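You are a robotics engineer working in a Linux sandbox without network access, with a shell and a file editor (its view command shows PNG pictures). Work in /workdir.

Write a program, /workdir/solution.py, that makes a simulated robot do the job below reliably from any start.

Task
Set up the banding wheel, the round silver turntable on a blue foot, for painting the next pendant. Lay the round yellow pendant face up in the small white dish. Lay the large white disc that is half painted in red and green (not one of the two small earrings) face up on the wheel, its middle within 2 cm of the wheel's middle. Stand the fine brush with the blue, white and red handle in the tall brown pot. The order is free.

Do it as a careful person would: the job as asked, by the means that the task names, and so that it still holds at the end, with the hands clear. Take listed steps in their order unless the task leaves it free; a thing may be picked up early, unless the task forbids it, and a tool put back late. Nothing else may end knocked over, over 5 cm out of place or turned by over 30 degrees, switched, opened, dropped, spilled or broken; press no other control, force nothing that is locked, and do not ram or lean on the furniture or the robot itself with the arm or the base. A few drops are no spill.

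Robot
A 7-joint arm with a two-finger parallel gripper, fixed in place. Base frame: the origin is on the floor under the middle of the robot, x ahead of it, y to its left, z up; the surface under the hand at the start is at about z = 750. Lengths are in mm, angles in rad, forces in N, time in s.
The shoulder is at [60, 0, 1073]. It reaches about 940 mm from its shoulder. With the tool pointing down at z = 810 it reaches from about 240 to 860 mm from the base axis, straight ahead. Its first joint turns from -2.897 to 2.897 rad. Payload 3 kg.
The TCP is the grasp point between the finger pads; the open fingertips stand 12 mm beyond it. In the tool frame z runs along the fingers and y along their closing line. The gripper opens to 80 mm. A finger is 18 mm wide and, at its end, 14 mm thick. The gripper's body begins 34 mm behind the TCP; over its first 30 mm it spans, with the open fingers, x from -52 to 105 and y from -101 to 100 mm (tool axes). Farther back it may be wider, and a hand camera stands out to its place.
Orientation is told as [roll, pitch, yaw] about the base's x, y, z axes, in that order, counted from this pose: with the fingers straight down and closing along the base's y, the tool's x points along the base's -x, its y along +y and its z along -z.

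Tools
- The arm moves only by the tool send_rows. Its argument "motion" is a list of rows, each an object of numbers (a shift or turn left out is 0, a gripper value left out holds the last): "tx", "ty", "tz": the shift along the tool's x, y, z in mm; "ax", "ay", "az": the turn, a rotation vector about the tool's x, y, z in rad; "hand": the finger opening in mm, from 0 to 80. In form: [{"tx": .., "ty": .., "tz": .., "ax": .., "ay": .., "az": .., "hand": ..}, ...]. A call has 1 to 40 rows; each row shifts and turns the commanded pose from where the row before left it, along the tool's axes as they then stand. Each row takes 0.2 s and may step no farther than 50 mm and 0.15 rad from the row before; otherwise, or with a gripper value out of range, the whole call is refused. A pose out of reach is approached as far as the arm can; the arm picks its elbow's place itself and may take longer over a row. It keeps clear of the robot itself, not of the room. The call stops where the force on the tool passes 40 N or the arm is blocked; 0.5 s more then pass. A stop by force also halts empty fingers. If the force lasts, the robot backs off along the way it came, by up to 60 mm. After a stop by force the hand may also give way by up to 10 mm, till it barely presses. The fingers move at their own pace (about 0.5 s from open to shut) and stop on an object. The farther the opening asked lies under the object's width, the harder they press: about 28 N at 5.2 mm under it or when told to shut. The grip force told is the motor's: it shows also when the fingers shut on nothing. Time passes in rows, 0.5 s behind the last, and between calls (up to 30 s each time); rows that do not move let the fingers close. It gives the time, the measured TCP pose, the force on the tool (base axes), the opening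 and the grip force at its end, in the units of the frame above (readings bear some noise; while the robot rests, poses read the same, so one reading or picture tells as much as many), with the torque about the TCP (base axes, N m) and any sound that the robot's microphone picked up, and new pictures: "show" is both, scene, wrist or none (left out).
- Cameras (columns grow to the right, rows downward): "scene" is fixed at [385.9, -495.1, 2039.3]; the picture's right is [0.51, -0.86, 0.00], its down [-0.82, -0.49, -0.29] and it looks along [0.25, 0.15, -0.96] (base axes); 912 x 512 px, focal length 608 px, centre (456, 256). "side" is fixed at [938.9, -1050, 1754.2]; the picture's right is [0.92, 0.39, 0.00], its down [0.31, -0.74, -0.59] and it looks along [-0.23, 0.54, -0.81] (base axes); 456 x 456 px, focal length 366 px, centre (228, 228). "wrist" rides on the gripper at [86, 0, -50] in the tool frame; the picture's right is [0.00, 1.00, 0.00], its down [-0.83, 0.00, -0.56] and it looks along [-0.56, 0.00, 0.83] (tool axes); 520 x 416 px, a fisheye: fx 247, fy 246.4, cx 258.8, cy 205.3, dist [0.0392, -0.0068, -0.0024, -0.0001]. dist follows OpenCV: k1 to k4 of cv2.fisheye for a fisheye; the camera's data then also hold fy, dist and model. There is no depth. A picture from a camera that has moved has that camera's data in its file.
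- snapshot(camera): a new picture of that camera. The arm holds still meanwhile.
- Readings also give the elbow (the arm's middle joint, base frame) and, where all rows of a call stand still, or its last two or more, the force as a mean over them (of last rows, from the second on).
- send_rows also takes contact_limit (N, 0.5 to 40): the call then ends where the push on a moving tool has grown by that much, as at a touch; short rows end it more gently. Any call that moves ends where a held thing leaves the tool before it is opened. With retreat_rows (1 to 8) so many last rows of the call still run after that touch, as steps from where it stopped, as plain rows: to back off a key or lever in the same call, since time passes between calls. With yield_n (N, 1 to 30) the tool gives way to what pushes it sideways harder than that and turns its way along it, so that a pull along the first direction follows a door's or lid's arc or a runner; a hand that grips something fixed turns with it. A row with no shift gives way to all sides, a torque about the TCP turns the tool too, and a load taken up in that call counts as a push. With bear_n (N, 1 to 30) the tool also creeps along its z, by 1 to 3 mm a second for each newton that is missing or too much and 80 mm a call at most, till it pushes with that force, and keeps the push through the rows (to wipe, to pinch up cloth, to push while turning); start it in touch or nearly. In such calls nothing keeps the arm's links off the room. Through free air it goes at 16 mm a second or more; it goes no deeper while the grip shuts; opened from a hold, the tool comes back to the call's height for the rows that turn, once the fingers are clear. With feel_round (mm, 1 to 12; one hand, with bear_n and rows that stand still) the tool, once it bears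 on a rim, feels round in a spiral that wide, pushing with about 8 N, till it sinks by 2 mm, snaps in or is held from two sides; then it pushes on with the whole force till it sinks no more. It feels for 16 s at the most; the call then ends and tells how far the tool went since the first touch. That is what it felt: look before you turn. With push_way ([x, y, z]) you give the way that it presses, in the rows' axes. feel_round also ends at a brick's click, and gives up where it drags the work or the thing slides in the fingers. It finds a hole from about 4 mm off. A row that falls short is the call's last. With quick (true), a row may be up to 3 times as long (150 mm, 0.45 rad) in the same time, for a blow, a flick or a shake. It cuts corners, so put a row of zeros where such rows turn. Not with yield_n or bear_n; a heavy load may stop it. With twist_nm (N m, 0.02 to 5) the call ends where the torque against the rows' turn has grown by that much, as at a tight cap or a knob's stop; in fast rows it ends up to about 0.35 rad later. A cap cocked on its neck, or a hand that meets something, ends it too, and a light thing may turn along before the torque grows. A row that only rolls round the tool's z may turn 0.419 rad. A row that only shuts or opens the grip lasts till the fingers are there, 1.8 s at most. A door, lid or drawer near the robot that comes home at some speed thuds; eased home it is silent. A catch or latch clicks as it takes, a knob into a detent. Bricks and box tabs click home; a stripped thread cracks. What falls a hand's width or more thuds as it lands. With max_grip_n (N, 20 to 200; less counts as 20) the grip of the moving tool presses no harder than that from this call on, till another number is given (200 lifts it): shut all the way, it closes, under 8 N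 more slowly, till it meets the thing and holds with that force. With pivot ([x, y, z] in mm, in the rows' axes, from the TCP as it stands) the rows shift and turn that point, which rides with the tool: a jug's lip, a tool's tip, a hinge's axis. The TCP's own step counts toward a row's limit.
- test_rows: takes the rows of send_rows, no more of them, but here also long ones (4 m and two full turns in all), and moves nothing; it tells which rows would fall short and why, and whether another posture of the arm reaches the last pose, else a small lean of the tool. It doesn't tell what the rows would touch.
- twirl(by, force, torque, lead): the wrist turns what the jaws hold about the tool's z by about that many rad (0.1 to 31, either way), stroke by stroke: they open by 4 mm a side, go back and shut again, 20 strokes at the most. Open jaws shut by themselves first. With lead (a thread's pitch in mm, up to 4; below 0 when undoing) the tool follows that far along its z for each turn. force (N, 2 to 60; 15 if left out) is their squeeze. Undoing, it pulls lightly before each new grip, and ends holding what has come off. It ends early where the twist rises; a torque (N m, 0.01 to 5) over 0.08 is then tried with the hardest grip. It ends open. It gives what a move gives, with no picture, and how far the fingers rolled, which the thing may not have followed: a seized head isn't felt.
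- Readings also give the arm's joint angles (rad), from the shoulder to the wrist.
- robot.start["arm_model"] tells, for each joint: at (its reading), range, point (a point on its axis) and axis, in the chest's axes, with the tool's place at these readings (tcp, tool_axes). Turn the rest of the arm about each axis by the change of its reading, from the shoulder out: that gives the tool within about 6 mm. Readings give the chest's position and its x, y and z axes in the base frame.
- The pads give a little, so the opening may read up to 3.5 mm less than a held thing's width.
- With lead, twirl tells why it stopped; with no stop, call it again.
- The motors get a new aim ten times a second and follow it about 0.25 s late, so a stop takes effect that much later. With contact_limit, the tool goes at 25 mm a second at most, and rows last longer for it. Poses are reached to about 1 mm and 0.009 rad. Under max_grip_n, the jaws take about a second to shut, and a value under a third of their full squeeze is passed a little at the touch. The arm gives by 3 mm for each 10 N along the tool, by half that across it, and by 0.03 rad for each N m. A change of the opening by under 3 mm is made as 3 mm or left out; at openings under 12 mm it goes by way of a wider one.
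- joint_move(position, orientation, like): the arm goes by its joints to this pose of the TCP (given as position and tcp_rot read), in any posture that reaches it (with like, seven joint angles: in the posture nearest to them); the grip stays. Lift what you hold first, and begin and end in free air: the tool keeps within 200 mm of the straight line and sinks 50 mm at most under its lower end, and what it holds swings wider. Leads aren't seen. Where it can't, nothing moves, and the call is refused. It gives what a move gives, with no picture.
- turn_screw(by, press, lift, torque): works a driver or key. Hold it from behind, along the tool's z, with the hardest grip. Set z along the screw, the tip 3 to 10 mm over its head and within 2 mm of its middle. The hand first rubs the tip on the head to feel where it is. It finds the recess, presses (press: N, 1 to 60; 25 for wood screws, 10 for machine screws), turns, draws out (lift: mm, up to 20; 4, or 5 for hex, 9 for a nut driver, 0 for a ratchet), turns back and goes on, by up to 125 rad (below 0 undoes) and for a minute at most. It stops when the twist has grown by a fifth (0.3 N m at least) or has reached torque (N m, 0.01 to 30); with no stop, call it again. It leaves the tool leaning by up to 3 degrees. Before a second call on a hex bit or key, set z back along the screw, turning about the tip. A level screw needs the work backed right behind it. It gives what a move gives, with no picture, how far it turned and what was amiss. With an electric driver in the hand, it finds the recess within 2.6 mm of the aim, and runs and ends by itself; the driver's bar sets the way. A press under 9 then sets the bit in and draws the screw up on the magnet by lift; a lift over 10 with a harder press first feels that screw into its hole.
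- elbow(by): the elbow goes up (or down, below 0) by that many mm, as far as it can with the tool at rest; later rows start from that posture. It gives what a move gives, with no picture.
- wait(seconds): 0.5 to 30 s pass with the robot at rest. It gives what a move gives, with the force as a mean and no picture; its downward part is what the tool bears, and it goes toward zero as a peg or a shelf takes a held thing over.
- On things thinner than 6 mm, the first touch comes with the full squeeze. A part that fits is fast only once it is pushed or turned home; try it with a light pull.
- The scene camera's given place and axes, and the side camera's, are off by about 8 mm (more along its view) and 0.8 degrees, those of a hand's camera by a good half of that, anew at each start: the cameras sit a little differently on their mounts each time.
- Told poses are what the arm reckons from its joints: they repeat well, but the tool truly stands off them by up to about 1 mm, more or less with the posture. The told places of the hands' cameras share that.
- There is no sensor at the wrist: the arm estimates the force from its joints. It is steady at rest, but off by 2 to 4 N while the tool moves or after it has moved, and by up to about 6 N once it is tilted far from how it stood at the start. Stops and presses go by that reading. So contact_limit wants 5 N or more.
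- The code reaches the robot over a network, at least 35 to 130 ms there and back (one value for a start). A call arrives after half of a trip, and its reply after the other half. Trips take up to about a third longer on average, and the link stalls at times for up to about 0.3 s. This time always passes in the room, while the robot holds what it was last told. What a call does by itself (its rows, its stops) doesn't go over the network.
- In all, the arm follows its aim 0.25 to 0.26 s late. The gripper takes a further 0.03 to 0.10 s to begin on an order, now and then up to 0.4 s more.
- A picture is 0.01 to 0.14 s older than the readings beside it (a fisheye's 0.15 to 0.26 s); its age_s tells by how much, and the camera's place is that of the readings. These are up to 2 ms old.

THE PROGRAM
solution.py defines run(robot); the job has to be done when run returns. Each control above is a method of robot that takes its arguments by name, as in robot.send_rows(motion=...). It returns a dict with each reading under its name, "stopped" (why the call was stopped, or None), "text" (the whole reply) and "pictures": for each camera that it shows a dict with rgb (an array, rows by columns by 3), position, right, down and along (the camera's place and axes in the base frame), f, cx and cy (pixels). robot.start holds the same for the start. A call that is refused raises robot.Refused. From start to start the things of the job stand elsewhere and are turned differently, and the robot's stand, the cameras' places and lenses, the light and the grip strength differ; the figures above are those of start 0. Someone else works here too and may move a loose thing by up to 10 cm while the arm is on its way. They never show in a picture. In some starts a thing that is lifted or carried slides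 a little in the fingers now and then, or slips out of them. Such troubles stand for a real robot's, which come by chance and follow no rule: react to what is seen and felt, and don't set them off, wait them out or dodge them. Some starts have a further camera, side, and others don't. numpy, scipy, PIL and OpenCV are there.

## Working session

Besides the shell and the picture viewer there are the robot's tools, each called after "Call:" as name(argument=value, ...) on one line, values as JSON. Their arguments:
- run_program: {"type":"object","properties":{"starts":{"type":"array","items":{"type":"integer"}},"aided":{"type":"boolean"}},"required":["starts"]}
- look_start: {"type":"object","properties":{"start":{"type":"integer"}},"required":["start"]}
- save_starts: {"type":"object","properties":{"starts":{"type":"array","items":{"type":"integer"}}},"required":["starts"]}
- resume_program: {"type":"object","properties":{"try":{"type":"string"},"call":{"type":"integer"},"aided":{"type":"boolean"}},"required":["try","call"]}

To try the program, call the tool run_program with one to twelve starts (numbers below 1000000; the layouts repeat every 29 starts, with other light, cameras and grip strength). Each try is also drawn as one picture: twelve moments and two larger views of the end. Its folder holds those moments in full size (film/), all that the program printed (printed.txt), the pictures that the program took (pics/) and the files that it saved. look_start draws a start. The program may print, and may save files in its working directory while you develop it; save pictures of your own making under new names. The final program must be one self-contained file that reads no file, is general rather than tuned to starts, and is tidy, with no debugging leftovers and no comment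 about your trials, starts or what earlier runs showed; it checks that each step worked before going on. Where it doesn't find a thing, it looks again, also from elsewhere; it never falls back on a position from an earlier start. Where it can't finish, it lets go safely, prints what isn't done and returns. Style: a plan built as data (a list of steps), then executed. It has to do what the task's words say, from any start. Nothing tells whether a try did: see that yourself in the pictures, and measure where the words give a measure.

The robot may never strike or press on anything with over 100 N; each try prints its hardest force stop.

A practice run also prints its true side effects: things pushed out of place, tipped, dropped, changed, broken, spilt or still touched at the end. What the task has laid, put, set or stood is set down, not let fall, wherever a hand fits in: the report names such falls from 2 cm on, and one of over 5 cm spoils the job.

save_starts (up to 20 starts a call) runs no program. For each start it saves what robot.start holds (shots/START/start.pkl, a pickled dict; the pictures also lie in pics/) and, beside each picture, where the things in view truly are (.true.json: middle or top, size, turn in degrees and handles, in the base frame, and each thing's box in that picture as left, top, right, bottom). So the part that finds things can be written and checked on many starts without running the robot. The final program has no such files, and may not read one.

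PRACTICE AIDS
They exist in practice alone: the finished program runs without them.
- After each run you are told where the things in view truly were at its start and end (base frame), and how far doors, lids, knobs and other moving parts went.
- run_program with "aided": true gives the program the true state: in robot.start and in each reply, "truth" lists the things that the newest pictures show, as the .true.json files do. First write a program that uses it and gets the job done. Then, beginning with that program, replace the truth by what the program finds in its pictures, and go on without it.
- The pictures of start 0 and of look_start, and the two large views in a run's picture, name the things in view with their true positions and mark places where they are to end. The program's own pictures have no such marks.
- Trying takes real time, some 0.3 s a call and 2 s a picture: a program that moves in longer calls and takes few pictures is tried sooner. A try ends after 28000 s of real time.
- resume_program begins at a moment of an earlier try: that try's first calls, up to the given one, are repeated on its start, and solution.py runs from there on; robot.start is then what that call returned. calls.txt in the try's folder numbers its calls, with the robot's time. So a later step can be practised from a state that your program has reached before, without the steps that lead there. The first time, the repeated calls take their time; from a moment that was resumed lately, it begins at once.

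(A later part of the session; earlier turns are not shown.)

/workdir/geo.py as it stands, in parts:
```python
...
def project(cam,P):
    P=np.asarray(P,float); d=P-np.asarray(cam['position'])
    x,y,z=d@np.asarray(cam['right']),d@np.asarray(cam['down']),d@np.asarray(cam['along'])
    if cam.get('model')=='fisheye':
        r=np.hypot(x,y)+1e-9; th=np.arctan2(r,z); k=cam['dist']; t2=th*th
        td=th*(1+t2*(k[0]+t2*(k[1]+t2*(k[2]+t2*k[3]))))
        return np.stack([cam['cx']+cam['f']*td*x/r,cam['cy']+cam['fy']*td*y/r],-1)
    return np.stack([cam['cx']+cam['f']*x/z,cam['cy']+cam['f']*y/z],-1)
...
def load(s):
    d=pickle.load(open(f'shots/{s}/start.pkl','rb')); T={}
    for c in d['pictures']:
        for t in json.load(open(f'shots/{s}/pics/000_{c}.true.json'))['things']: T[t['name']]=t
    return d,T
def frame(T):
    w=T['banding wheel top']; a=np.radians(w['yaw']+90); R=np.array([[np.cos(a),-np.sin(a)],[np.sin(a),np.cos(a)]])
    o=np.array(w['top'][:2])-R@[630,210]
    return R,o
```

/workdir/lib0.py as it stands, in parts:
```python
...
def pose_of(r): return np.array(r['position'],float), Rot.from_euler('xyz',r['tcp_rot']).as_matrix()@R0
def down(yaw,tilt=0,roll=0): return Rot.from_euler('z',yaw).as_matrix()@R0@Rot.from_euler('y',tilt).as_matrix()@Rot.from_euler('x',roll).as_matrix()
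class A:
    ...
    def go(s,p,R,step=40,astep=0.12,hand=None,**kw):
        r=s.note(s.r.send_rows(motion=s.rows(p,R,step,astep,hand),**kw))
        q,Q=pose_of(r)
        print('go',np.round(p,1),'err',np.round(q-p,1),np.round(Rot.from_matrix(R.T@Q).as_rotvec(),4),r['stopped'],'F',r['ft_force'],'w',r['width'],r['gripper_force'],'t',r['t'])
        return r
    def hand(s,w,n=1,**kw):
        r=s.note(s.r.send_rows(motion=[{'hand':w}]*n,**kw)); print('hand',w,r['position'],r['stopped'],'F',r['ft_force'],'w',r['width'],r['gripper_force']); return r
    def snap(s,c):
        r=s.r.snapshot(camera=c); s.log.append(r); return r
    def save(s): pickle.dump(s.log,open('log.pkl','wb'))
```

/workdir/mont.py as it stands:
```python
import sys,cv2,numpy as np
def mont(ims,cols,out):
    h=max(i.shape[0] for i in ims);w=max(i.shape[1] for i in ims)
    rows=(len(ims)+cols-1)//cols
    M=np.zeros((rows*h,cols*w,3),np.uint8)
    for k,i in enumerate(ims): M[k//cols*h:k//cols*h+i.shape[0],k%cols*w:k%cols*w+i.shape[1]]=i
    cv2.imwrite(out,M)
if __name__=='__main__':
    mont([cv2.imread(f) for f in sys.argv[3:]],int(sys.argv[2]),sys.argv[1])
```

Call:
run_program(starts=[0], aided=true)

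```text
start 0: the program ran to its end; ended at 43 s after 24 calls; force stops 1, the hardest at 41 N; side effects: none; picture: runs/004_start0/film.png
truly, at the start (base frame, mm): yellow pendant middle [655.0, 236.0, 805.0], turned 12.0 degrees; mixing dish middle [701.0, -107.0, 763.0], turned 32.0 degrees; half-painted pendant middle [532.0, -430.0, 751.0], turned 31.0 degrees; banding wheel top top [630.0, 210.0, 804.0], turned -90.0 degrees; fine paint brush middle [636.0, -470.0, 753.0], turned 117.0 degrees; brush pot middle [608.0, -334.0, 797.0], turned 69.0 degrees; bangle stand middle [1022.0, -740.0, 865.0], turned -90.0 degrees
truly, at the end (base frame, mm): yellow pendant middle [701.0, -108.0, 755.0], turned 17.0 degrees; mixing dish middle [702.0, -108.0, 763.0], turned 32.0 degrees; half-painted pendant middle [532.0, -430.0, 751.0], turned 31.0 degrees; banding wheel top top [630.0, 210.0, 804.0], turned -84.0 degrees; fine paint brush middle [636.0, -470.0, 753.0], turned 117.0 degrees; brush pot middle [608.0, -334.0, 797.0], turned 70.0 degrees; bangle stand middle [1022.0, -740.0, 865.0], turned -90.0 degrees; banding wheel middle [630.0, 210.0, 798.0], turned to 5.9 degrees (shut 0.0, open 360.0); banding wheel base middle [630.0, 210.0, 768.0], turned -90.0 degrees; pencil middle [530.0, 270.0, 754.0], turned -86.0 degrees; sanding block middle [770.0, 330.0, 765.0], turned -6.0 degrees; round pendant blank middle [800.0, 170.0, 751.0], turned -75.0 degrees; square pendant blank middle [750.0, 60.0, 752.0], turned -84.0 degrees; resin brush middle [588.0, -15.0, 753.0], turned -94.0 degrees; flat paint brush middle [555.0, -15.0, 754.0], turned -98.0 degrees; square pendant blank middle [835.0, 70.0, 752.0], turned -99.0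 degrees
truly, parts that move: banding wheel turns from 0 (shut) to 360 (open) degrees: 0 at the start, -0.2 to 6.7 on the way, 5.9 at the end
ndant', 'centre': [701.0, -108.0, 755.0], 'size': [56.0, 56.0, 3.0], 'yaw': 17.0, 'tilt': 0, 'foot_top_z': [754.0, 757.0]} {'name': 'mixing dish', 'centre': [702.0, -108.0, 763.0], 'size': [88.0, 86.0, 26.0], 'yaw': 32.0, 'tilt': 0, 'foot_top_z': [750.0, 776.0]}
go [ 532. -430.  920.] err [-0.1  0.4 -0.9] [-0.009 -0.     0.002] None F [-0.3, 0.6, -0.4] w 79.8 0.1 t 24.2
go [ 532. -430.  920.] err [-0.3  0.3  0.5] [ 0.009 -0.002  0.   ] None F [-1.9, 0.2, -1.0] w 79.8 0.1 t 25.0
go [ 532. -430.  772.] err [ 2.1 -2.5 36.4] [-0.0531 -0.0188 -0.0095] stopped in row 4: the force on the tool passed its limit at 41 N (the readings are from after the stop); the commanded pose is now the measured one F [-0.6, -1.1, 1.0] w 79.8 0.0 t 26.5
go [ 532. -430.  755.] err [ 2.7 -2.7 52.5] [-0.0441 -0.0188 -0.0104] stopped in row 2: the force on the tool changed by as much as was asked; the commanded pose now lies on the row's line, as far along as the tool got F [-1.2, -1.1, -0.2] w 79.8 0.0 t 27.5
hand 0 [534.5, -432.6, 807.8] None F [-0.7, -1.1, 0.3] w 0.8 0.0
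go [ 532. -430.  840.] err [-0.2 -0.2 -0.9] [ 0.003 -0.002  0.006] None F [0.1, -0.6, 0.8] w 0.8 0.0 t 31.1
{'name': 'half-painted pendant', 'centre': [532.0, -430.0, 751.0], 'size': [66.0, 66.0, 3.0], 'yaw': 31.0, 'tilt': 0, 'foot_top_z': [750.0, 753.0]}
go [ 460 -300  840] err [-0.6  0.4  0.1] [ 0.002 -0.002 -0.003] None F [0.8, -0.7, 0.1] w 0.8 0.1 t 32.7
go [630. 210. 840.] err [ 1.7 -1.2  0.7] [ 0.002  0.002 -0.001] None F [-1.4, -0.5, 0.9] w 0.8 0.1 t 36.9
{'name': 'half-painted pendant', 'centre': [532.0, -430.0, 751.0], 'size': [66.0, 66.0, 3.0], 'yaw': 31.0, 'tilt': 0, 'foot_top_z': [750.0, 753.0]}
go [630. 210. 823.] err [-0.1  0.7  1.1] [-0.002  0.002 -0.003] None F [-0.9, -0.3, 0.0] w 0.8 0.0 t 37.9
go [630. 210. 810.] err [ 0.1 -0.5  7.1] [-0.002  0.002  0.006] stopped in row 8: the force on the tool changed by as much as was asked; the commanded pose now lies on the row's line, as far along as the tool got F [-1.3, 1.0, 1.1] w 0.6 0.0 t 40.1
{'name': 'half-painted pendant', 'centre': [532.0, -430.0, 751.0], 'size': [66.0, 66.0, 3.0], 'yaw': 31.0, 'tilt': 0, 'foot_top_z': [750.0, 753.0]}
hand 76 [629.8, 209.4, 817.1] None F [-0.3, 1.7, 0.9] w 76.0 0.2
go [630. 210. 900.] err [-0.8 -0.2 -0.3] [-0.002  0.001 -0.003] None F [-0.2, -0.5, 0.1] w 76.0 0.0 t 42.9
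{'name': 'half-painted pendant', 'centre': [532.0, -430.0, 751.0], 'size': [66.0, 66.0, 3.0], 'yaw': 31.0, 'tilt': 0, 'foot_top_z': [750.0, 753.0]}
```

```bash
cd /workdir; d=$(ls -d runs/*|tail -1); cat $d/printed.txt | sed -e 's/the force on the tool changed.*got//' -e "s/'size': [^]]*], //g" -e "s/, 'box': [^]]*]//g"| cut -c1-420;  python3 mont.py v/a.png 4 $(ls $d/pics/*wrist.png | sed -n '3,10p;13,16p')
```

```text
go [655. 236. 950.] err [-0.2 -0.4  1. ] [-0.002 -0.004  0.001] None F [1.6, 0.0, 0.6] w 80.0 0.0 t 4.6
dict_keys(['stopped', 'text', 'every row is in reach', 'truth', 'pictures']) every row is in reach
{'stopped': None, 'text': 'would fall short: row 2, 3 (row 2: the arm is stretched; short by 161.0 mm and 0.0 rad; no clear posture reaches the last pose from here)', 'would fall short': 'row 2, 3 (row 2: the arm is stretched; short by 161.0 mm and 0.0 rad; no clear posture reaches the last pose from here)', 'truth': [{'name': 'yellow pendant', 'centre': [655.0, 236.0, 805.0], 'yaw': 12.0, 'tilt': 0, 'foot_top_z': [8
go [655. 236. 825.] err [ 0.  -0.4 -0.1] [0.005 0.003 0.001] None F [-0.6, -0.9, -1.0] w 72.0 0.1 t 6.3
go [655. 236. 810.] err [ 0.4 -0.8  7.2] [-0.003 -0.     0.   ] stopped in row 7:  F [-1.8, -0.6, -1.2] w 72.0 0.0 t 8.4
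hand 0 [654.9, 235.6, 817.5] None F [-1.7, -1.2, 0.7] w 54.8 24.9
go [655. 236. 850.] err [-0.1  0.6 -1.1] [-0.003 -0.002  0.002] None F [-1.0, -1.1, -0.8] w 54.8 24.9 t 11.5
{'name': 'yellow pendant', 'centre': [655.0, 237.0, 837.0], 'yaw': 17.0, 'tilt': 0, 'foot_top_z': [836.0, 839.0]}
go [ 701. -107.  850.] err [ 0.8 -0.6  2. ] [ 0.     0.002 -0.001] None F [1.0, -0.2, -1.1] w 54.8 23.9 t 14.5
{'name': 'yellow pendant', 'centre': [702.0, -107.0, 840.0], 'yaw': 17.0, 'tilt': 0, 'foot_top_z': [839.0, 842.0]}
go [ 701. -107.  797.] err [0.  1.1 0.2] [ 0.005  0.004 -0.002] None F [-0.4, 0.6, 0.5] w 54.8 24.6 t 15.8
{'name': 'yellow pendant', 'centre': [701.0, -105.0, 785.0], 'yaw': 17.0, 'tilt': 0, 'foot_top_z': [784.0, 787.0]}
go [ 701. -107.  770.] err [ 0.6  0.6 18.6] [ 0.003  0.004 -0.002] stopped in row 10:  F [0.3, 0.6, 1.6] w 54.8 24.8 t 18.4
{'name': 'yellow pendant', 'centre': [701.0, -106.0, 777.0], 'yaw': 17.0, 'tilt': 0, 'foot_top_z': [775.0, 778.0]} {'name': 'mixing dish', 'centre': [701.0, -107.0, 763.0], 'yaw': 32.0, 'tilt': 0, 'foot_top_z': [750.0, 776.0]}
hand 62 [701.5, -106.2, 788.6] None F [1.2, 1.3, 0.5] w 61.9 0.5
{'name': 'yellow pendant', 'centre': [701.0, -108.0, 755.0], 'yaw': 17.0, 'tilt': 0, 'foot_top_z': [754.0, 757.0]} {'name': 'mixing dish', 'centre': [702.0, -108.0, 763.0], 'yaw': 32.0, 'tilt': 0, 'foot_top_z': [750.0, 776.0]}
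go [ 701. -107.  900.] err [-0.6 -0.4 -0.3] [-0.003  0.    -0.001] None F [0.4, -0.7, -0.7] w 61.7 0.1 t 21.2
{'name': 'yellow pendant', 'centre': [701.0, -108.0, 755.0], 'yaw': 17.0, 'tilt': 0, 'foot_top_z': [754.0, 757.0]} {'name': 'mixing dish', 'centre': [702.0, -108.0, 763.0], 'yaw': 32.0, 'tilt': 0, 'foot_top_z': [750.0, 776.0]}
go [ 532. -430.  920.] err [-0.1  0.4 -0.9] [-0.009 -0.     0.002] None F [-0.3, 0.6, -0.4] w 79.8 0.1 t 24.2
go [ 532. -430.  920.] err [-0.3  0.3  0.5] [ 0.009 -0.002  0.   ] None F [-1.9, 0.2, -1.0] w 79.8 0.1 t 25.0
go [ 532. -430.  772.] err [ 2.1 -2.5 36.4] [-0.0531 -0.0188 -0.0095] stopped in row 4: the force on the tool passed its limit at 41 N (the readings are from after the stop); the commanded pose is now the measured one F [-0.6, -1.1, 1.0] w 79.8 0.0 t 26.5
go [ 532. -430.  755.] err [ 2.7 -2.7 52.5] [-0.0441 -0.0188 -0.0104] stopped in row 2:  F [-1.2, -1.1, -0.2] w 79.8 0.0 t 27.5
hand 0 [534.5, -432.6, 807.8] None F [-0.7, -1.1, 0.3] w 0.8 0.0
go [ 532. -430.  840.] err [-0.2 -0.2 -0.9] [ 0.003 -0.002  0.006] None F [0.1, -0.6, 0.8] w 0.8 0.0 t 31.1
{'name': 'half-painted pendant', 'centre': [532.0, -430.0, 751.0], 'yaw': 31.0, 'tilt': 0, 'foot_top_z': [750.0, 753.0]}
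go [ 460 -300  840] err [-0.6  0.4  0.1] [ 0.002 -0.002 -0.003] None F [0.8, -0.7, 0.1] w 0.8 0.1 t 32.7
go [630. 210. 840.] err [ 1.7 -1.2  0.7] [ 0.002  0.002 -0.001] None F [-1.4, -0.5, 0.9] w 0.8 0.1 t 36.9
{'name': 'half-painted pendant', 'centre': [532.0, -430.0, 751.0], 'yaw': 31.0, 'tilt': 0, 'foot_top_z': [750.0, 753.0]}
go [630. 210. 823.] err [-0.1  0.7  1.1] [-0.002  0.002 -0.003] None F [-0.9, -0.3, 0.0] w 0.8 0.0 t 37.9
go [630. 210. 810.] err [ 0.1 -0.5  7.1] [-0.002  0.002  0.006] stopped in row 8:  F [-1.3, 1.0, 1.1] w 0.6 0.0 t 40.1
{'name': 'half-painted pendant', 'centre': [532.0, -430.0, 751.0], 'yaw': 31.0, 'tilt': 0, 'foot_top_z': [750.0, 753.0]}
hand 76 [629.8, 209.4, 817.1] None F [-0.3, 1.7, 0.9] w 76.0 0.2
go [630. 210. 900.] err [-0.8 -0.2 -0.3] [-0.002  0.001 -0.003] None F [-0.2, -0.5, 0.1] w 76.0 0.0 t 42.9
{'name': 'half-painted pendant', 'centre': [532.0, -430.0, 751.0], 'yaw': 31.0, 'tilt': 0, 'foot_top_z': [750.0, 753.0]}
```

View /workdir/v/a.png

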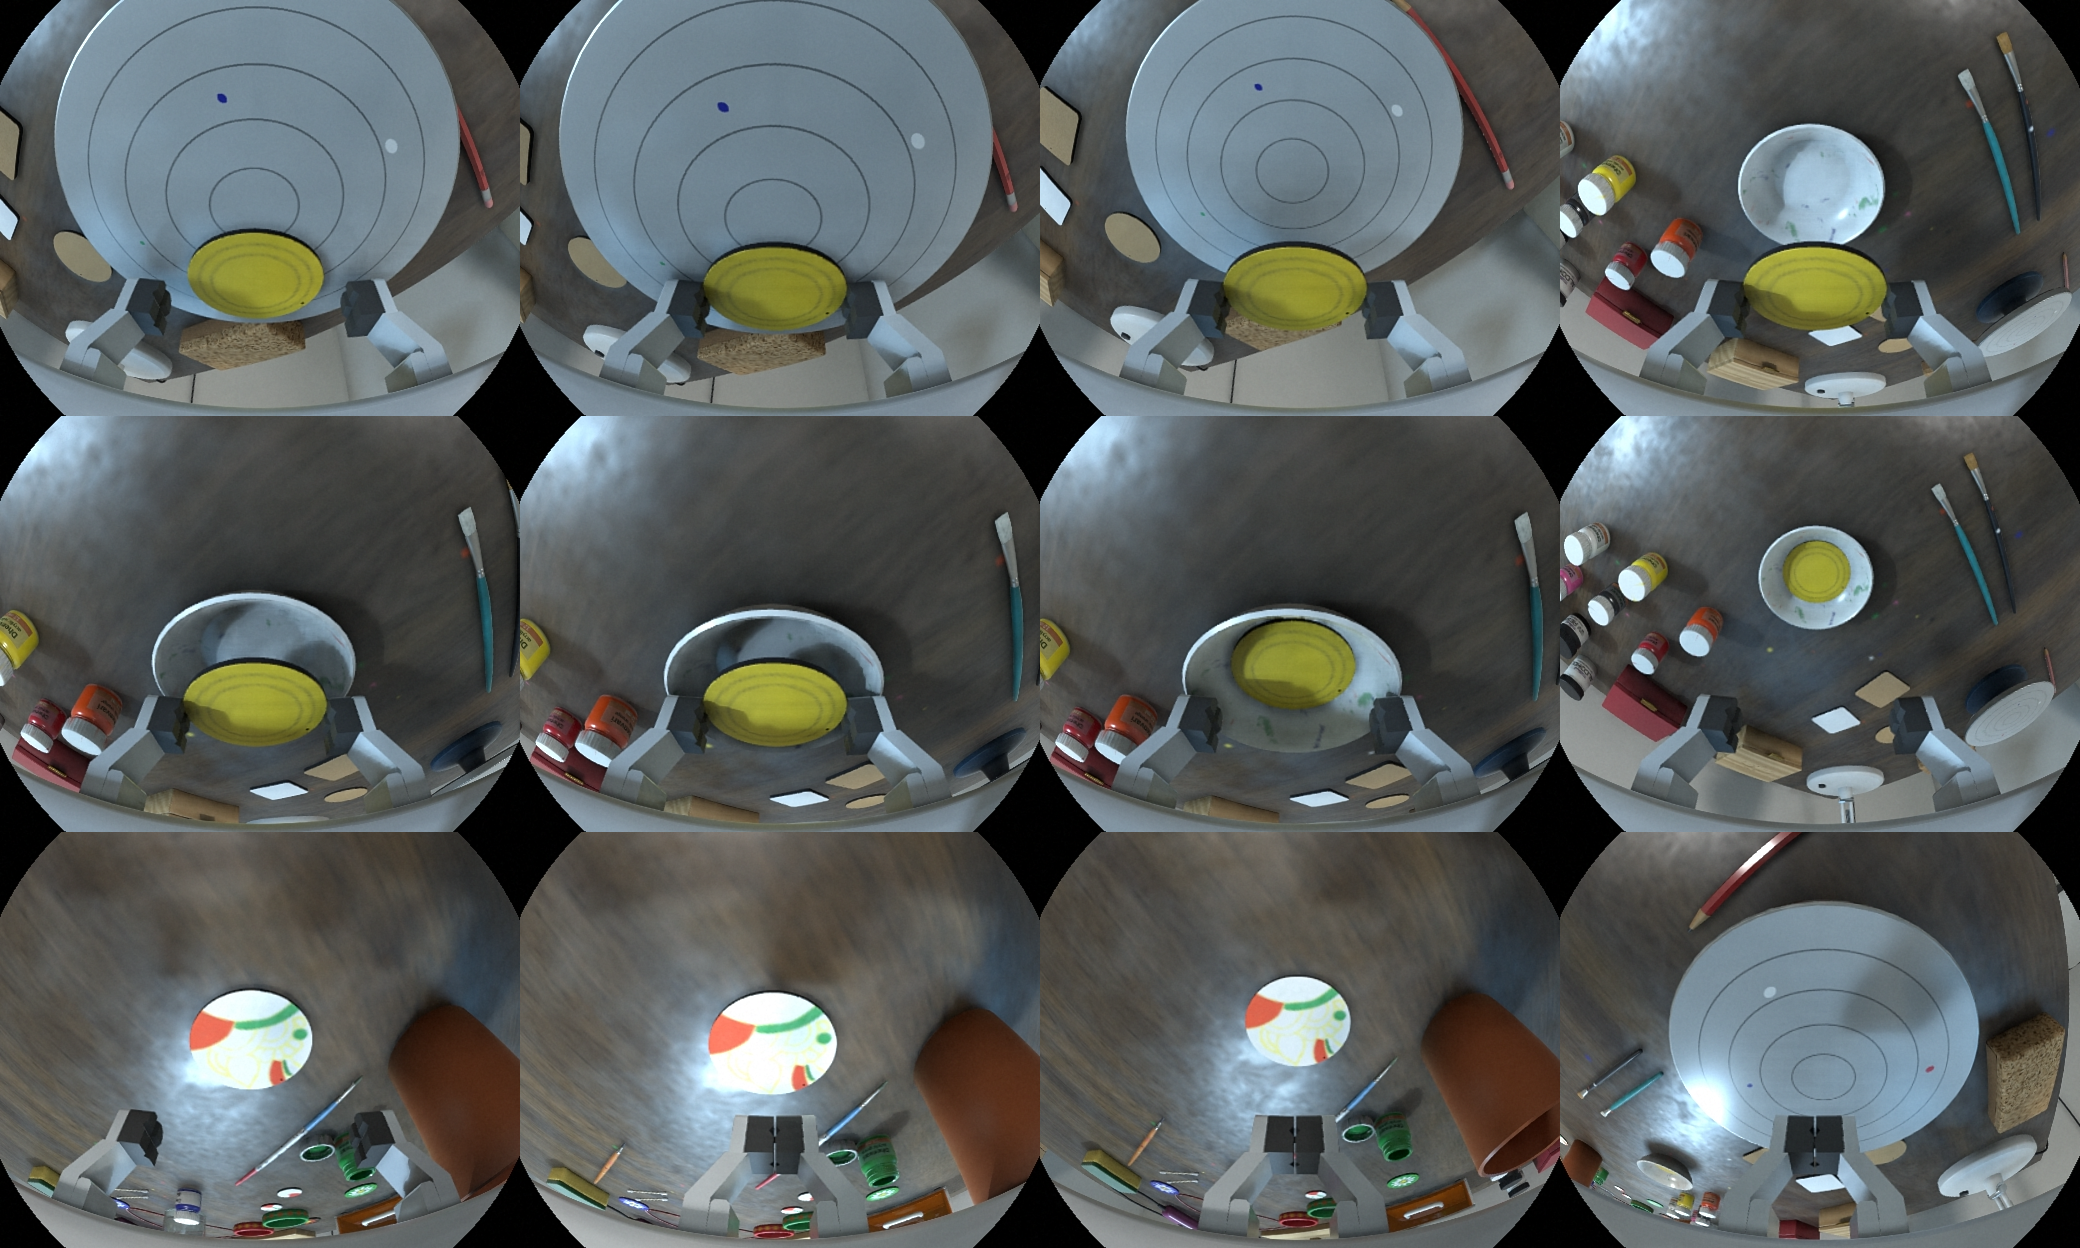

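```bash
cd /workdir; python3 -c "
from geo import *
from mont import mont
import pickle
# lamp: ortho at several heights in side + scene cameras
d,T=load(17);R,o=frame(T)
ims=[]
for s in (17,24):
  d,T=load(s);R,o=frame(T)
  for c in ('scene','side'):
    cam=d['pictures'][c]; im=cam['rgb'][...,::-1].copy(); im=cv2.resize(im,None,fx=2,fy=2,interpolation=2)
    def p(x,y,z): 
        q=R@[x,y]+o; return tuple((project(cam,[q[0],q[1],z])*2).astype(int))
    for z,col in ((1050,(0,0,255)),):
        for x in (750,800,850,900):
            for y in (150,200,250,300): cv2.circle(im,p(x,y,z),2,col if (x,y)!=(750,150) else (0,255,0),-1)
    ims.append(cv2.getRectSubPix(im,(450,450),tuple(map(float,p(820,230,1050)))))
L=pickle.load(open('runs/003_start0/log.pkl','rb'))
import lib0
last=None
for r in L:
    if 'position' in r: last=r
    for c in r['pictures']:
        if c=='wrist' or last['t'] not in (4.5,23.4,37.0): continue
        cam=r['pictures'][c]; k=5; im=cv2.resize(cam['rgb'][...,::-1],None,fx=k,fy=k,interpolation=2)
        p0,Rt=lib0.pose_of(last)
        f=lambda q:tuple((project(cam,p0+Rt@np.array(q,float))*k+k/2).astype(int))
        for (lo,hi) in (((-32,-102,-130),(32,102,-34)),((-52,-22,-80),(-32,22,-34)),((70,-18,-70),(105,18,-34))):
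            C=[(x,y,z) for x in(lo[0],hi[0]) for y in (lo[1],hi[1]) for z in (lo[2],hi[2])]
            for i in range(8):
                for j in range(i):
                    if sum(a!=b for a,b in zip(C[i],C[j]))==1: cv2.line(im,f(C[i]),f(C[j]),(0,255,255),1)
        if not(c=='scene' and last['t']==23.4): ims.append(cv2.getRectSubPix(im,(450,450),tuple(map(float,f((40,0,-60))))))
mont(ims,4,'v/a.png')
"
```

```text
(no output)
```

View /workdir/v/a.png

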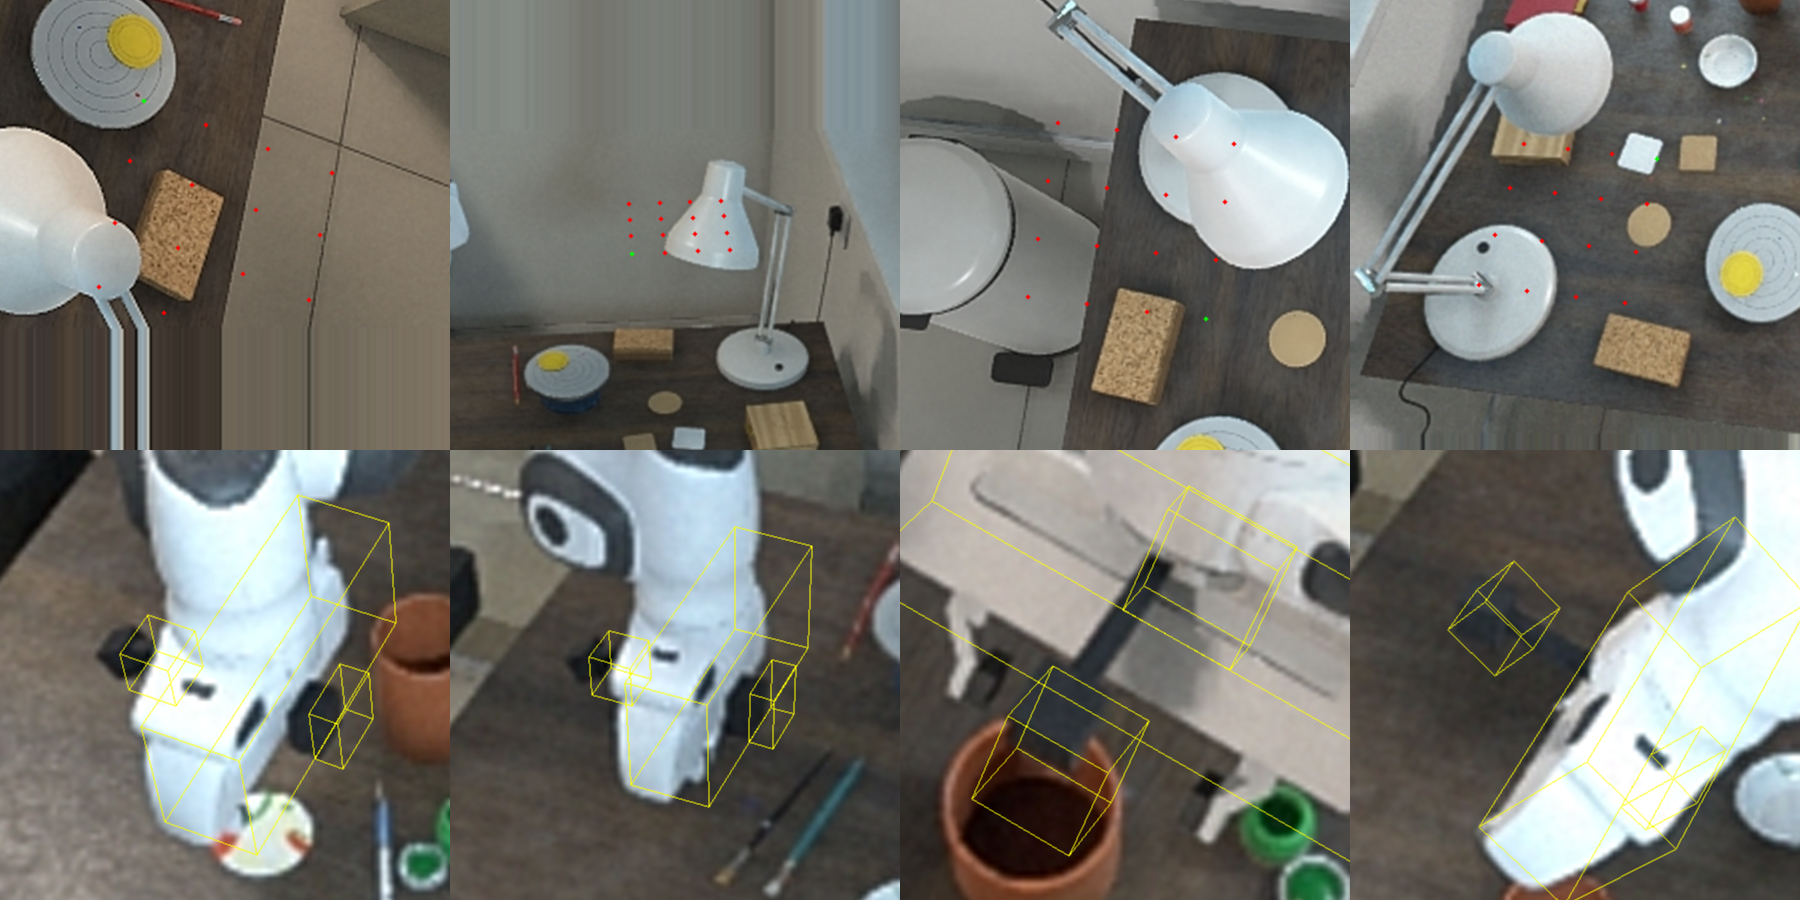

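```bash
cd /workdir; cat > ik.py <<'E'
import numpy as np,pickle
from scipy.spatial.transform import Rotation as Rot
from lib0 import down
d=pickle.load(open('shots/0/start.pkl','rb'));M=d['arm_model']
at=np.array(M['at']);pt=np.array(M['point']);ax=np.array(M['axis']);ax/=np.linalg.norm(ax,axis=1)[:,None];rg=np.array(M['range'])
def fk(q):
    R=np.eye(3);t=np.zeros(3);P=[];A=[]
    for i in range(7):
        P.append(R@pt[i]+t);A.append(R@ax[i])
        Q=Rot.from_rotvec(ax[i]*(q[i]-at[i])).as_matrix(); t=R@(pt[i]-Q@pt[i])+t; R=R@Q
    return R@M['tcp']+t+[0,0,1073],R@np.array(M['tool_axes']).T,np.array(P)+[0,0,1073],np.array(A)
def ik(q,p,R,n=30):
    q=q.copy()
    for _ in range(n):
        a,B,P,A=fk(q); e=np.r_[(p-a)/300,Rot.from_matrix(R@B.T).as_rotvec()]
        if np.abs(e).max()<1e-3: break
        J=np.vstack([np.cross(A,a-P).T/300,A.T]); dq=J.T@np.linalg.solve(J@J.T+1e-3*np.eye(6),e)
        q=np.clip(q+dq*min(1,.3/np.abs(dq).max()),rg[:,0]+.03,rg[:,1]-.03)
    return q,np.abs(e).max()
if __name__=='__main__':
  for r in (480,560,650,750,830,880):
    print('r',r)
    for rel in (-120,-105,-90,-75,-60,-30,0,60,90,120,150,180):
        q=np.array([0,.4,0,2,0,.6,0.]);p=np.array([60+r,0,900.]);worst=0
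        for f in np.linspace(0,1,8): q,e=ik(q,p,down(np.radians(rel)*f,0))
        for f in np.linspace(0,1,8): q,e=ik(q,p,down(np.radians(rel),np.radians(56)*f)); worst=max(worst,e)
        print('  ',rel,'ok' if worst<.003 else 'NO',np.round(q,1) if worst<.003 else '',end=';')
    print()
E
python3 ik.py
```

```text
r 480
   -120 NO ;   -105 ok [-0.2  0.2 -0.1  2.4  1.2  1.1  0.6];   -90 ok [-0.2  0.3 -0.1  2.3  1.   1.2  0.6];   -75 ok [-0.2  0.4 -0.1  2.1  0.8  1.4  0.5];   -60 ok [-0.2  0.5 -0.   2.   0.6  1.5  0.5];   -30 ok [-0.1  0.6 -0.   1.7  0.3  1.8  0.3];   0 ok [ 0.   0.6  0.   1.6 -0.   1.8  0. ];   60 ok [ 0.2  0.5  0.   2.  -0.6  1.5 -0.5];   90 ok [ 0.2  0.3  0.1  2.3 -1.   1.2 -0.6];   120 ok [ 0.2  0.1  0.1  2.5 -1.5  0.9 -0.6];   150 ok [ 0.1  0.1  0.   2.6 -2.2  0.6 -0.5];   180 NO ;
r 560
   -120 ok [-0.2  0.3  0.   2.3  1.5  0.9  0.7];   -105 ok [-0.3  0.4  0.   2.1  1.2  1.1  0.7];   -90 ok [-0.3  0.5  0.   2.   1.   1.3  0.7];   -75 ok [-0.3  0.6  0.   1.8  0.8  1.4  0.6];   -60 ok [-0.2  0.7  0.   1.6  0.6  1.6  0.6];   -30 ok [-0.1  0.8  0.   1.3  0.3  1.9  0.4];   0 ok [ 0.   0.9  0.   1.1 -0.   2.1  0. ];   60 ok [ 0.2  0.7 -0.   1.6 -0.6  1.6 -0.6];   90 ok [ 0.3  0.5 -0.   2.  -1.   1.3 -0.7];   120 ok [ 0.2  0.3 -0.   2.3 -1.5  0.9 -0.7];   150 ok [ 0.2  0.2 -0.1  2.4 -2.1  0.6 -0.5];   180 NO ;
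r 650
   -120 ok [-0.3  0.5  0.1  2.   1.4  0.9  0.9];   -105 ok [-0.3  0.6  0.1  1.8  1.1  1.1  0.9];   -90 ok [-0.3  0.7  0.1  1.6  0.9  1.3  0.8];   -75 ok [-0.3  0.8  0.1  1.4  0.8  1.5  0.8];   -60 ok [-0.3  1.   0.1  1.1  0.6  1.8  0.7];   -30 NO ;   0 NO ;   60 ok [ 0.3  1.  -0.1  1.1 -0.6  1.8 -0.7];   90 ok [ 0.3  0.7 -0.1  1.6 -0.9  1.3 -0.8];   120 ok [ 0.3  0.5 -0.1  2.  -1.4  0.9 -0.9];   150 ok [ 0.2  0.4 -0.2  2.  -2.   0.4 -0.7];   180 NO ;
r 750
   -120 ok [-0.3  0.8  0.2  1.6  1.2  0.8  1.1];   -105 ok [-0.3  0.9  0.2  1.4  1.   1.1  1.1];   -90 ok [-0.3  1.   0.1  1.1  0.8  1.4  1.1];   -75 NO ;   -60 NO ;   -30 NO ;   0 NO ;   60 NO ;   90 ok [ 0.3  1.  -0.1  1.  -0.8  1.4 -1.1];   120 ok [ 0.3  0.8 -0.2  1.6 -1.2  0.8 -1.1];   150 ok [ 0.3  0.7 -0.4  1.7 -1.7  0.3 -0.9];   180 NO ;
r 830
   -120 NO ;   -105 NO ;   -90 NO ;   -75 NO ;   -60 NO ;   -30 NO ;   0 NO ;   60 NO ;   90 NO ;   120 NO ;   150 NO ;   180 NO ;
r 880
   -120 NO ;   -105 NO ;   -90 NO ;   -75 NO ;   -60 NO ;   -30 NO ;   0 NO ;   60 NO ;   90 NO ;   120 NO ;   150 NO ;   180 NO ;
```

```bash
cd /workdir; cat lib0.py > solution.py; cat >> solution.py <<'E'
def run(robot):
    a=A(robot)
    def T(n): t=a.truth[n]; print('   ',n,t['centre'],t['yaw'],t['tilt'],t['foot_top_z'])
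    w=np.array(a.truth['banding wheel top']['top'])
    h=np.array(a.truth['half-painted pendant']['centre']); az=np.arctan2(h[1],h[0]-60); t=np.radians(27)
    R=down(az,-t); e=np.array([np.cos(az),np.sin(az),0])
    g=h+e*(-12*np.sin(t)+9*np.cos(t)-3); zt=750.9+12*np.cos(t)+9*np.sin(t)
    a.go([g[0],g[1],880],R,hand=80,show='wrist'); print(a.last['joint angles'])
    h=np.array(a.truth['half-painted pendant']['centre']);g=h+e*(-12*np.sin(t)+9*np.cos(t)-3)
    a.go([g[0],g[1],zt+10],R,hand=80,show='wrist'); print(a.last['joint angles'],zt)
    a.go([g[0],g[1],zt-5],R,step=1.5,contact_limit=5)
    a.hand(0,max_grip_n=25,show='wrist')
    a.go([g[0],g[1],800],R,step=15,show='wrist'); T('half-painted pendant')
    g2=g-150*e+[0,0,0]
    a.go([g[0],g[1],850],R,step=15)
    a.go([720,40,850],R,step=30,show='wrist'); T('half-painted pendant'); print(a.last['joint angles'])
    a.go([720,40,zt+10],R,step=30)
    a.go([720,40,zt-5],R,step=1.5,contact_limit=5); 
    a.hand(76,show='wrist'); T('half-painted pendant')
    a.go([720,40,880],R,step=30)
    b=a.truth['fine paint brush']; by=np.radians(b['yaw']); u=np.array([np.cos(by),np.sin(by),0]); t=np.radians(12)
    g=np.array(b['centre'])+u*45; R=down(by-np.pi,t); zt=750.9+12*np.cos(t)+9*np.sin(t)
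    a.go([g[0],g[1],880],R,hand=16,show='wrist'); print(a.last['joint angles'])
    a.go([g[0],g[1],zt+10],R,show='wrist')
    a.go([g[0],g[1],zt-5],R,step=1.5,contact_limit=5)
    a.hand(0,max_grip_n=25,show='wrist');T('fine paint brush')
    a.go([g[0],g[1],800],R,step=15,show='wrist');T('fine paint brush')
    a.go([g[0]-100,g[1],900],R,step=25,show='wrist');T('fine paint brush')
    p=np.array(a.truth['brush pot']['centre'],float); az=np.arctan2(p[1],p[0]-60)
    lam=np.radians(22); tau=np.pi/2-lam-t; yaw=az-np.pi/2
    R=down(yaw,tau); f=-np.array([np.cos(yaw),np.sin(yaw),0]); ax=f*np.sin(lam)+np.array([0,0,np.cos(lam)])
    foot=np.array([p[0],p[1],758])-f*15
    off=-(R[:,2]*10)
    tcp=lambda ft:ft+ax*140+off
    top=np.array([p[0],p[1],870.])
    a.go(tcp(top)-[0,0,0],R,step=25,show='both');T('fine paint brush'); print(a.last['joint angles'])
    a.go(tcp(foot+[0,0,70]),R,step=15,show='wrist');T('fine paint brush')
    a.go(tcp(foot+[0,0,10]),R,step=15,show='wrist');T('fine paint brush')
    a.go(tcp(foot+[0,0,-5]),R,step=1.5,contact_limit=5,show='wrist');T('fine paint brush')
    a.snap('side')
    a.hand(30,n=4,show='wrist');T('fine paint brush')
    p0,_=pose_of(a.last)
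    a.go(p0-R[:,2]*80,R,step=15,show='wrist');T('fine paint brush')
    a.go([p[0]-60,p[1],1020],down(az),hand=80,show='both');T('fine paint brush')
    a.save()
E
```

```text
(no output)
```

Call:
run_program(starts=[17], aided=true)

```text
start 17: the program ran to its end; ended at 51 s after 25 calls; force stops 0; side effects: none; picture: runs/005_start17/film.png
truly, at the start (base frame, mm): yellow pendant middle [331.0, 595.0, 805.0], turned -62.0 degrees; mixing dish middle [575.0, 432.0, 763.0], turned 140.0 degrees; half-painted pendant middle [899.0, 237.0, 751.0], turned 40.0 degrees; banding wheel top top [367.0, 594.0, 804.0], turned -45.0 degrees; fine paint brush middle [853.0, 118.0, 753.0], turned 162.0 degrees; brush pot middle [619.0, 287.0, 797.0], turned -160.0 degrees; bangle stand middle [1317.0, 200.0, 865.0], turned -45.0 degrees; flat paint brush middle [474.0, 382.0, 754.0], turned -53.0 degrees; resin brush middle [497.0, 405.0, 753.0], turned -49.0 degrees; banding wheel middle [367.0, 594.0, 798.0], turned to -0.0 degrees (shut 0.0, open 360.0); pencil middle [254.0, 566.0, 754.0], turned -41.0 degrees; banding wheel base middle [367.0, 594.0, 768.0], turned -45.0 degrees; square pendant blank middle [558.0, 573.0, 752.0], turned -39.0 degrees
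truly, at the end (base frame, mm): yellow pendant middle [331.0, 595.0, 805.0], turned -62.0 degrees; mixing dish middle [575.0, 432.0, 763.0], turned 140.0 degrees; half-painted pendant middle [860.0, 289.0, 751.0], turned 33.0 degrees; banding wheel top top [367.0, 594.0, 804.0], turned -45.0 degrees; fine paint brush middle [607.0, 306.0, 835.0], turned 116.0 degrees; brush pot middle [619.0, 287.0, 797.0], turned -160.0 degrees; bangle stand middle [1317.0, 200.0, 865.0], turned -45.0 degrees; flat paint brush middle [474.0, 382.0, 754.0], turned -53.0 degrees; resin brush middle [497.0, 405.0, 753.0], turned -49.0 degrees; orange paint jar lid middle [750.0, 472.0, 785.0], turned -79.0 degrees; yellow paint jar lid middle [797.0, 413.0, 785.0], turned -23.0 degrees; orange paint jar middle [750.0, 472.0, 768.0], turned -79.0 degrees; yellow paint jar middle [797.0, 413.0, 768.0], turned -23.0 degrees; white paint jar lid middle [860.0, 373.0, 785.0], turned -53.0 degrees; square pendant blank middle [558.0, 573.0, 752.0], turned -39.0 degrees; green paint jar middle [840.0, 176.0, 768.0], turned -53.0 degrees
truly, parts that move: banding wheel turns from 0 (shut) to 360 (open) degrees: -0 at the start, -0 to -0 on the way, -0 at the end
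rr [-0.9  0.5 -0.4] [ 0.0009 -0.0018  0.0056] None F [0.6, 1.0, -0.9] w 75.9 0.0 t 24.4
go [810.2 131.9 880. ] err [0.4 0.5 0.3] [ 0.0032 -0.0054  0.0038] None F [-1.7, 1.7, 0.2] w 15.9 0.0 t 26.8
[0.176, 1.145, -0.058, 0.714, 0.141, 1.471, 0.436]
go [810.2 131.9 774.5] err [-0.7  0.7  0.4] [ 0.0019  0.0016 -0.009 ] None F [-2.2, 2.2, -0.3] w 15.9 0.0 t 28.0
go [810.2 131.9 759.5] err [-0.6 -0.2  4.3] [ 0.      0.0036 -0.0002] stopped in row 10: the force on the tool changed by as much as was asked; the commanded pose now lies on the row's line, as far along as the tool got F [-0.6, 1.8, 1.7] w 15.9 0.2 t 30.7
hand 0 [809.6, 131.8, 763.9] None F [-0.5, 1.5, 1.7] w 3.6 25.6
    fine paint brush [853.0, 118.0, 753.0] 162.0 0 [750.0, 755.0]
go [810.2 131.9 800. ] err [0.4 0.2 0.1] [ 0.      0.0036 -0.0002] None F [-1.4, 2.8, 0.7] w 3.6 22.2 t 34.2
    fine paint brush [853.0, 118.0, 779.0] 162.0 14 [753.0, 805.0]
go [710.2 131.9 900. ] err [-0.3  0.5 -0.3] [-0.004  -0.0014 -0.0002] None F [-0.3, 2.4, 0.4] w 3.9 22.9 t 36.2
    fine paint brush [748.0, 120.0, 869.0] 162.0 30 [819.0, 919.0]
go [ 598.8  326.3 1005.4] err [ 0.4 -0.4 -1.6] [-0.0009 -0.0004  0.0053] None F [-1.7, 1.6, 1.4] w 3.9 22.7 t 38.9
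    fine paint brush [602.0, 319.0, 954.0] 116.0 74 [861.0, 1046.0]
[0.131, 0.44, 0.197, 1.782, 0.923, 1.3, 0.979]
go [605.7 312.9 963.4] err [1.  0.3 0.8] [-0.0013 -0.0014  0.0009] None F [-2.3, 2.3, 0.5] w 3.9 22.7 t 40.1
    fine paint brush [610.0, 307.0, 914.0] 117.0 74 [822.0, 1006.0]
go [605.7 312.9 903.4] err [-0.3 -0.   0.4] [-0.0013 -0.0014  0.0009] None F [-2.2, 3.2, 0.7] w 3.9 22.4 t 41.7
    fine paint brush [609.0, 306.0, 853.0] 117.0 74 [761.0, 946.0]
go [605.7 312.9 888.4] err [-0.3  0.7  8.5] [-0.0019 -0.0034  0.002 ] stopped in row 7: the force on the tool changed by as much as was asked; the commanded pose now lies on the row's line, as far along as the tool got F [-2.0, 1.1, 1.3] w 3.9 22.6 t 43.9
    fine paint brush [609.0, 306.0, 847.0] 116.0 74 [755.0, 939.0]
hand 30 [604.9, 312.3, 896.8] None F [-2.1, 3.1, 1.2] w 30.0 0.1
    fine paint brush [607.0, 306.0, 835.0] 116.0 62 [754.0, 916.0]
go [635.2 253.3 941.5] err [ 0.2  0.  -0.1] [-0.0028  0.0016 -0.0042] None F [-2.6, 2.6, -0.3] w 30.0 0.1 t 47.5
    fine paint brush [607.0, 306.0, 835.0] 116.0 62 [754.0, 916.0]
go [ 559.  287. 1020.] err [0.1 0.6 0.7] [-0.002   0.003   0.0033] None F [0.3, 1.0, -0.8] w 79.5 0.1 t 51.1
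    fine paint brush [607.0, 306.0, 835.0] 116.0 62 [754.0, 916.0]
```

```bash
cd /workdir; d=$(ls -d runs/*|tail -1); cat $d/printed.txt | sed -e 's/the force on the tool changed.*got//' | cut -c1-150 | head -24;  python3 mont.py v/a.png 4 $(ls $d/pics/*wrist.png | sed -n '4,5p;9,12p;14,19p')
```

```text
go [898.6 236.9 880. ] err [-0.4 -1.7 -1.3] [-0.0015  0.0052  0.003 ] None F [-0.2, 1.7, -0.8] w 80.1 0.1 t 3.7
[0.309, 1.136, -0.065, 0.925, 0.089, 0.618, -0.04]
go [898.6 236.9 775.7] err [1.7 1.  2.4] [ 0.0017 -0.0038 -0.0006] None F [-0.2, 1.4, -0.6] w 80.1 0.0 t 5.8
[0.3, 1.433, -0.061, 0.642, 0.08, 0.592, -0.023] 765.6779927879163
go [898.6 236.9 760.7] err [0.9 0.2 7.2] [ 0.0006 -0.0038  0.0012] stopped in row 9:  F [0.1, 1.9, 0.0] w 80.1 0.0 t 8.1
hand 0 [897.8, 236.6, 766.4] None F [-0.5, 1.6, -0.1] w 0.0 0.0
go [898.6 236.9 800. ] err [0.7 0.1 0.3] [ 0.0006 -0.0038  0.0012] None F [-0.8, 1.1, -2.4] w 0.0 0.1 t 13.4
    half-painted pendant [860.0, 289.0, 751.0] 33.0 0 [750.0, 753.0]
go [898.6 236.9 850. ] err [ 0.3  0.4 -0.8] [ 0.0017  0.0072 -0.0006] None F [-1.8, 2.5, -1.1] w 0.0 0.1 t 14.8
go [720  40 850] err [ 0.5 -0.7 -0.2] [-0.0026 -0.0038 -0.0051] None F [-0.4, 0.2, -0.8] w 0.0 0.0 t 17.4
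    half-painted pendant [860.0, 289.0, 751.0] 33.0 0 [750.0, 753.0]
[-0.143, 0.572, 0.216, 2.089, 0.155, 0.031, -0.422]
go [720.   40.  775.7] err [0.2 0.2 0.1] [0.0004 0.0002 0.0047] None F [-0.8, 2.0, -0.1] w 0.0 0.0 t 18.7
go [720.   40.  760.7] err [0.1 0.  4. ] [0.0004 0.0002 0.0047] stopped in row 11:  F [-0.2, 1.2, -0.4] w 0.0 0.0 t 21.6
hand 76 [720.4, 39.9, 764.8] None F [-2.0, 0.8, -0.6] w 75.9 0.1
    half-painted pendant [860.0, 289.0, 751.0] 33.0 0 [750.0, 753.0]
go [720  40 880] err [-0.9  0.5 -0.4] [ 0.0009 -0.0018  0.0056] None F [0.6, 1.0, -0.9] w 75.9 0.0 t 24.4
go [810.2 131.9 880. ] err [0.4 0.5 0.3] [ 0.0032 -0.0054  0.0038] None F [-1.7, 1.7, 0.2] w 15.9 0.0 t 26.8
[0.176, 1.145, -0.058, 0.714, 0.141, 1.471, 0.436]
go [810.2 131.9 774.5] err [-0.7  0.7  0.4] [ 0.0019  0.0016 -0.009 ] None F [-2.2, 2.2, -0.3] w 15.9 0.0 t 28.0
go [810.2 131.9 759.5] err [-0.6 -0.2  4.3] [ 0.      0.0036 -0.0002] stopped in row 10:  F [-0.6, 1.8, 1.7] w 15.9 0.2 t 30.7
hand 0 [809.6, 131.8, 763.9] None F [-0.5, 1.5, 1.7] w 3.6 25.6
    fine paint brush [853.0, 118.0, 753.0] 162.0 0 [750.0, 755.0]
go [810.2 131.9 800. ] err [0.4 0.2 0.1] [ 0.      0.0036 -0.0002] None F [-1.4, 2.8, 0.7] w 3.6 22.2 t 34.2
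```

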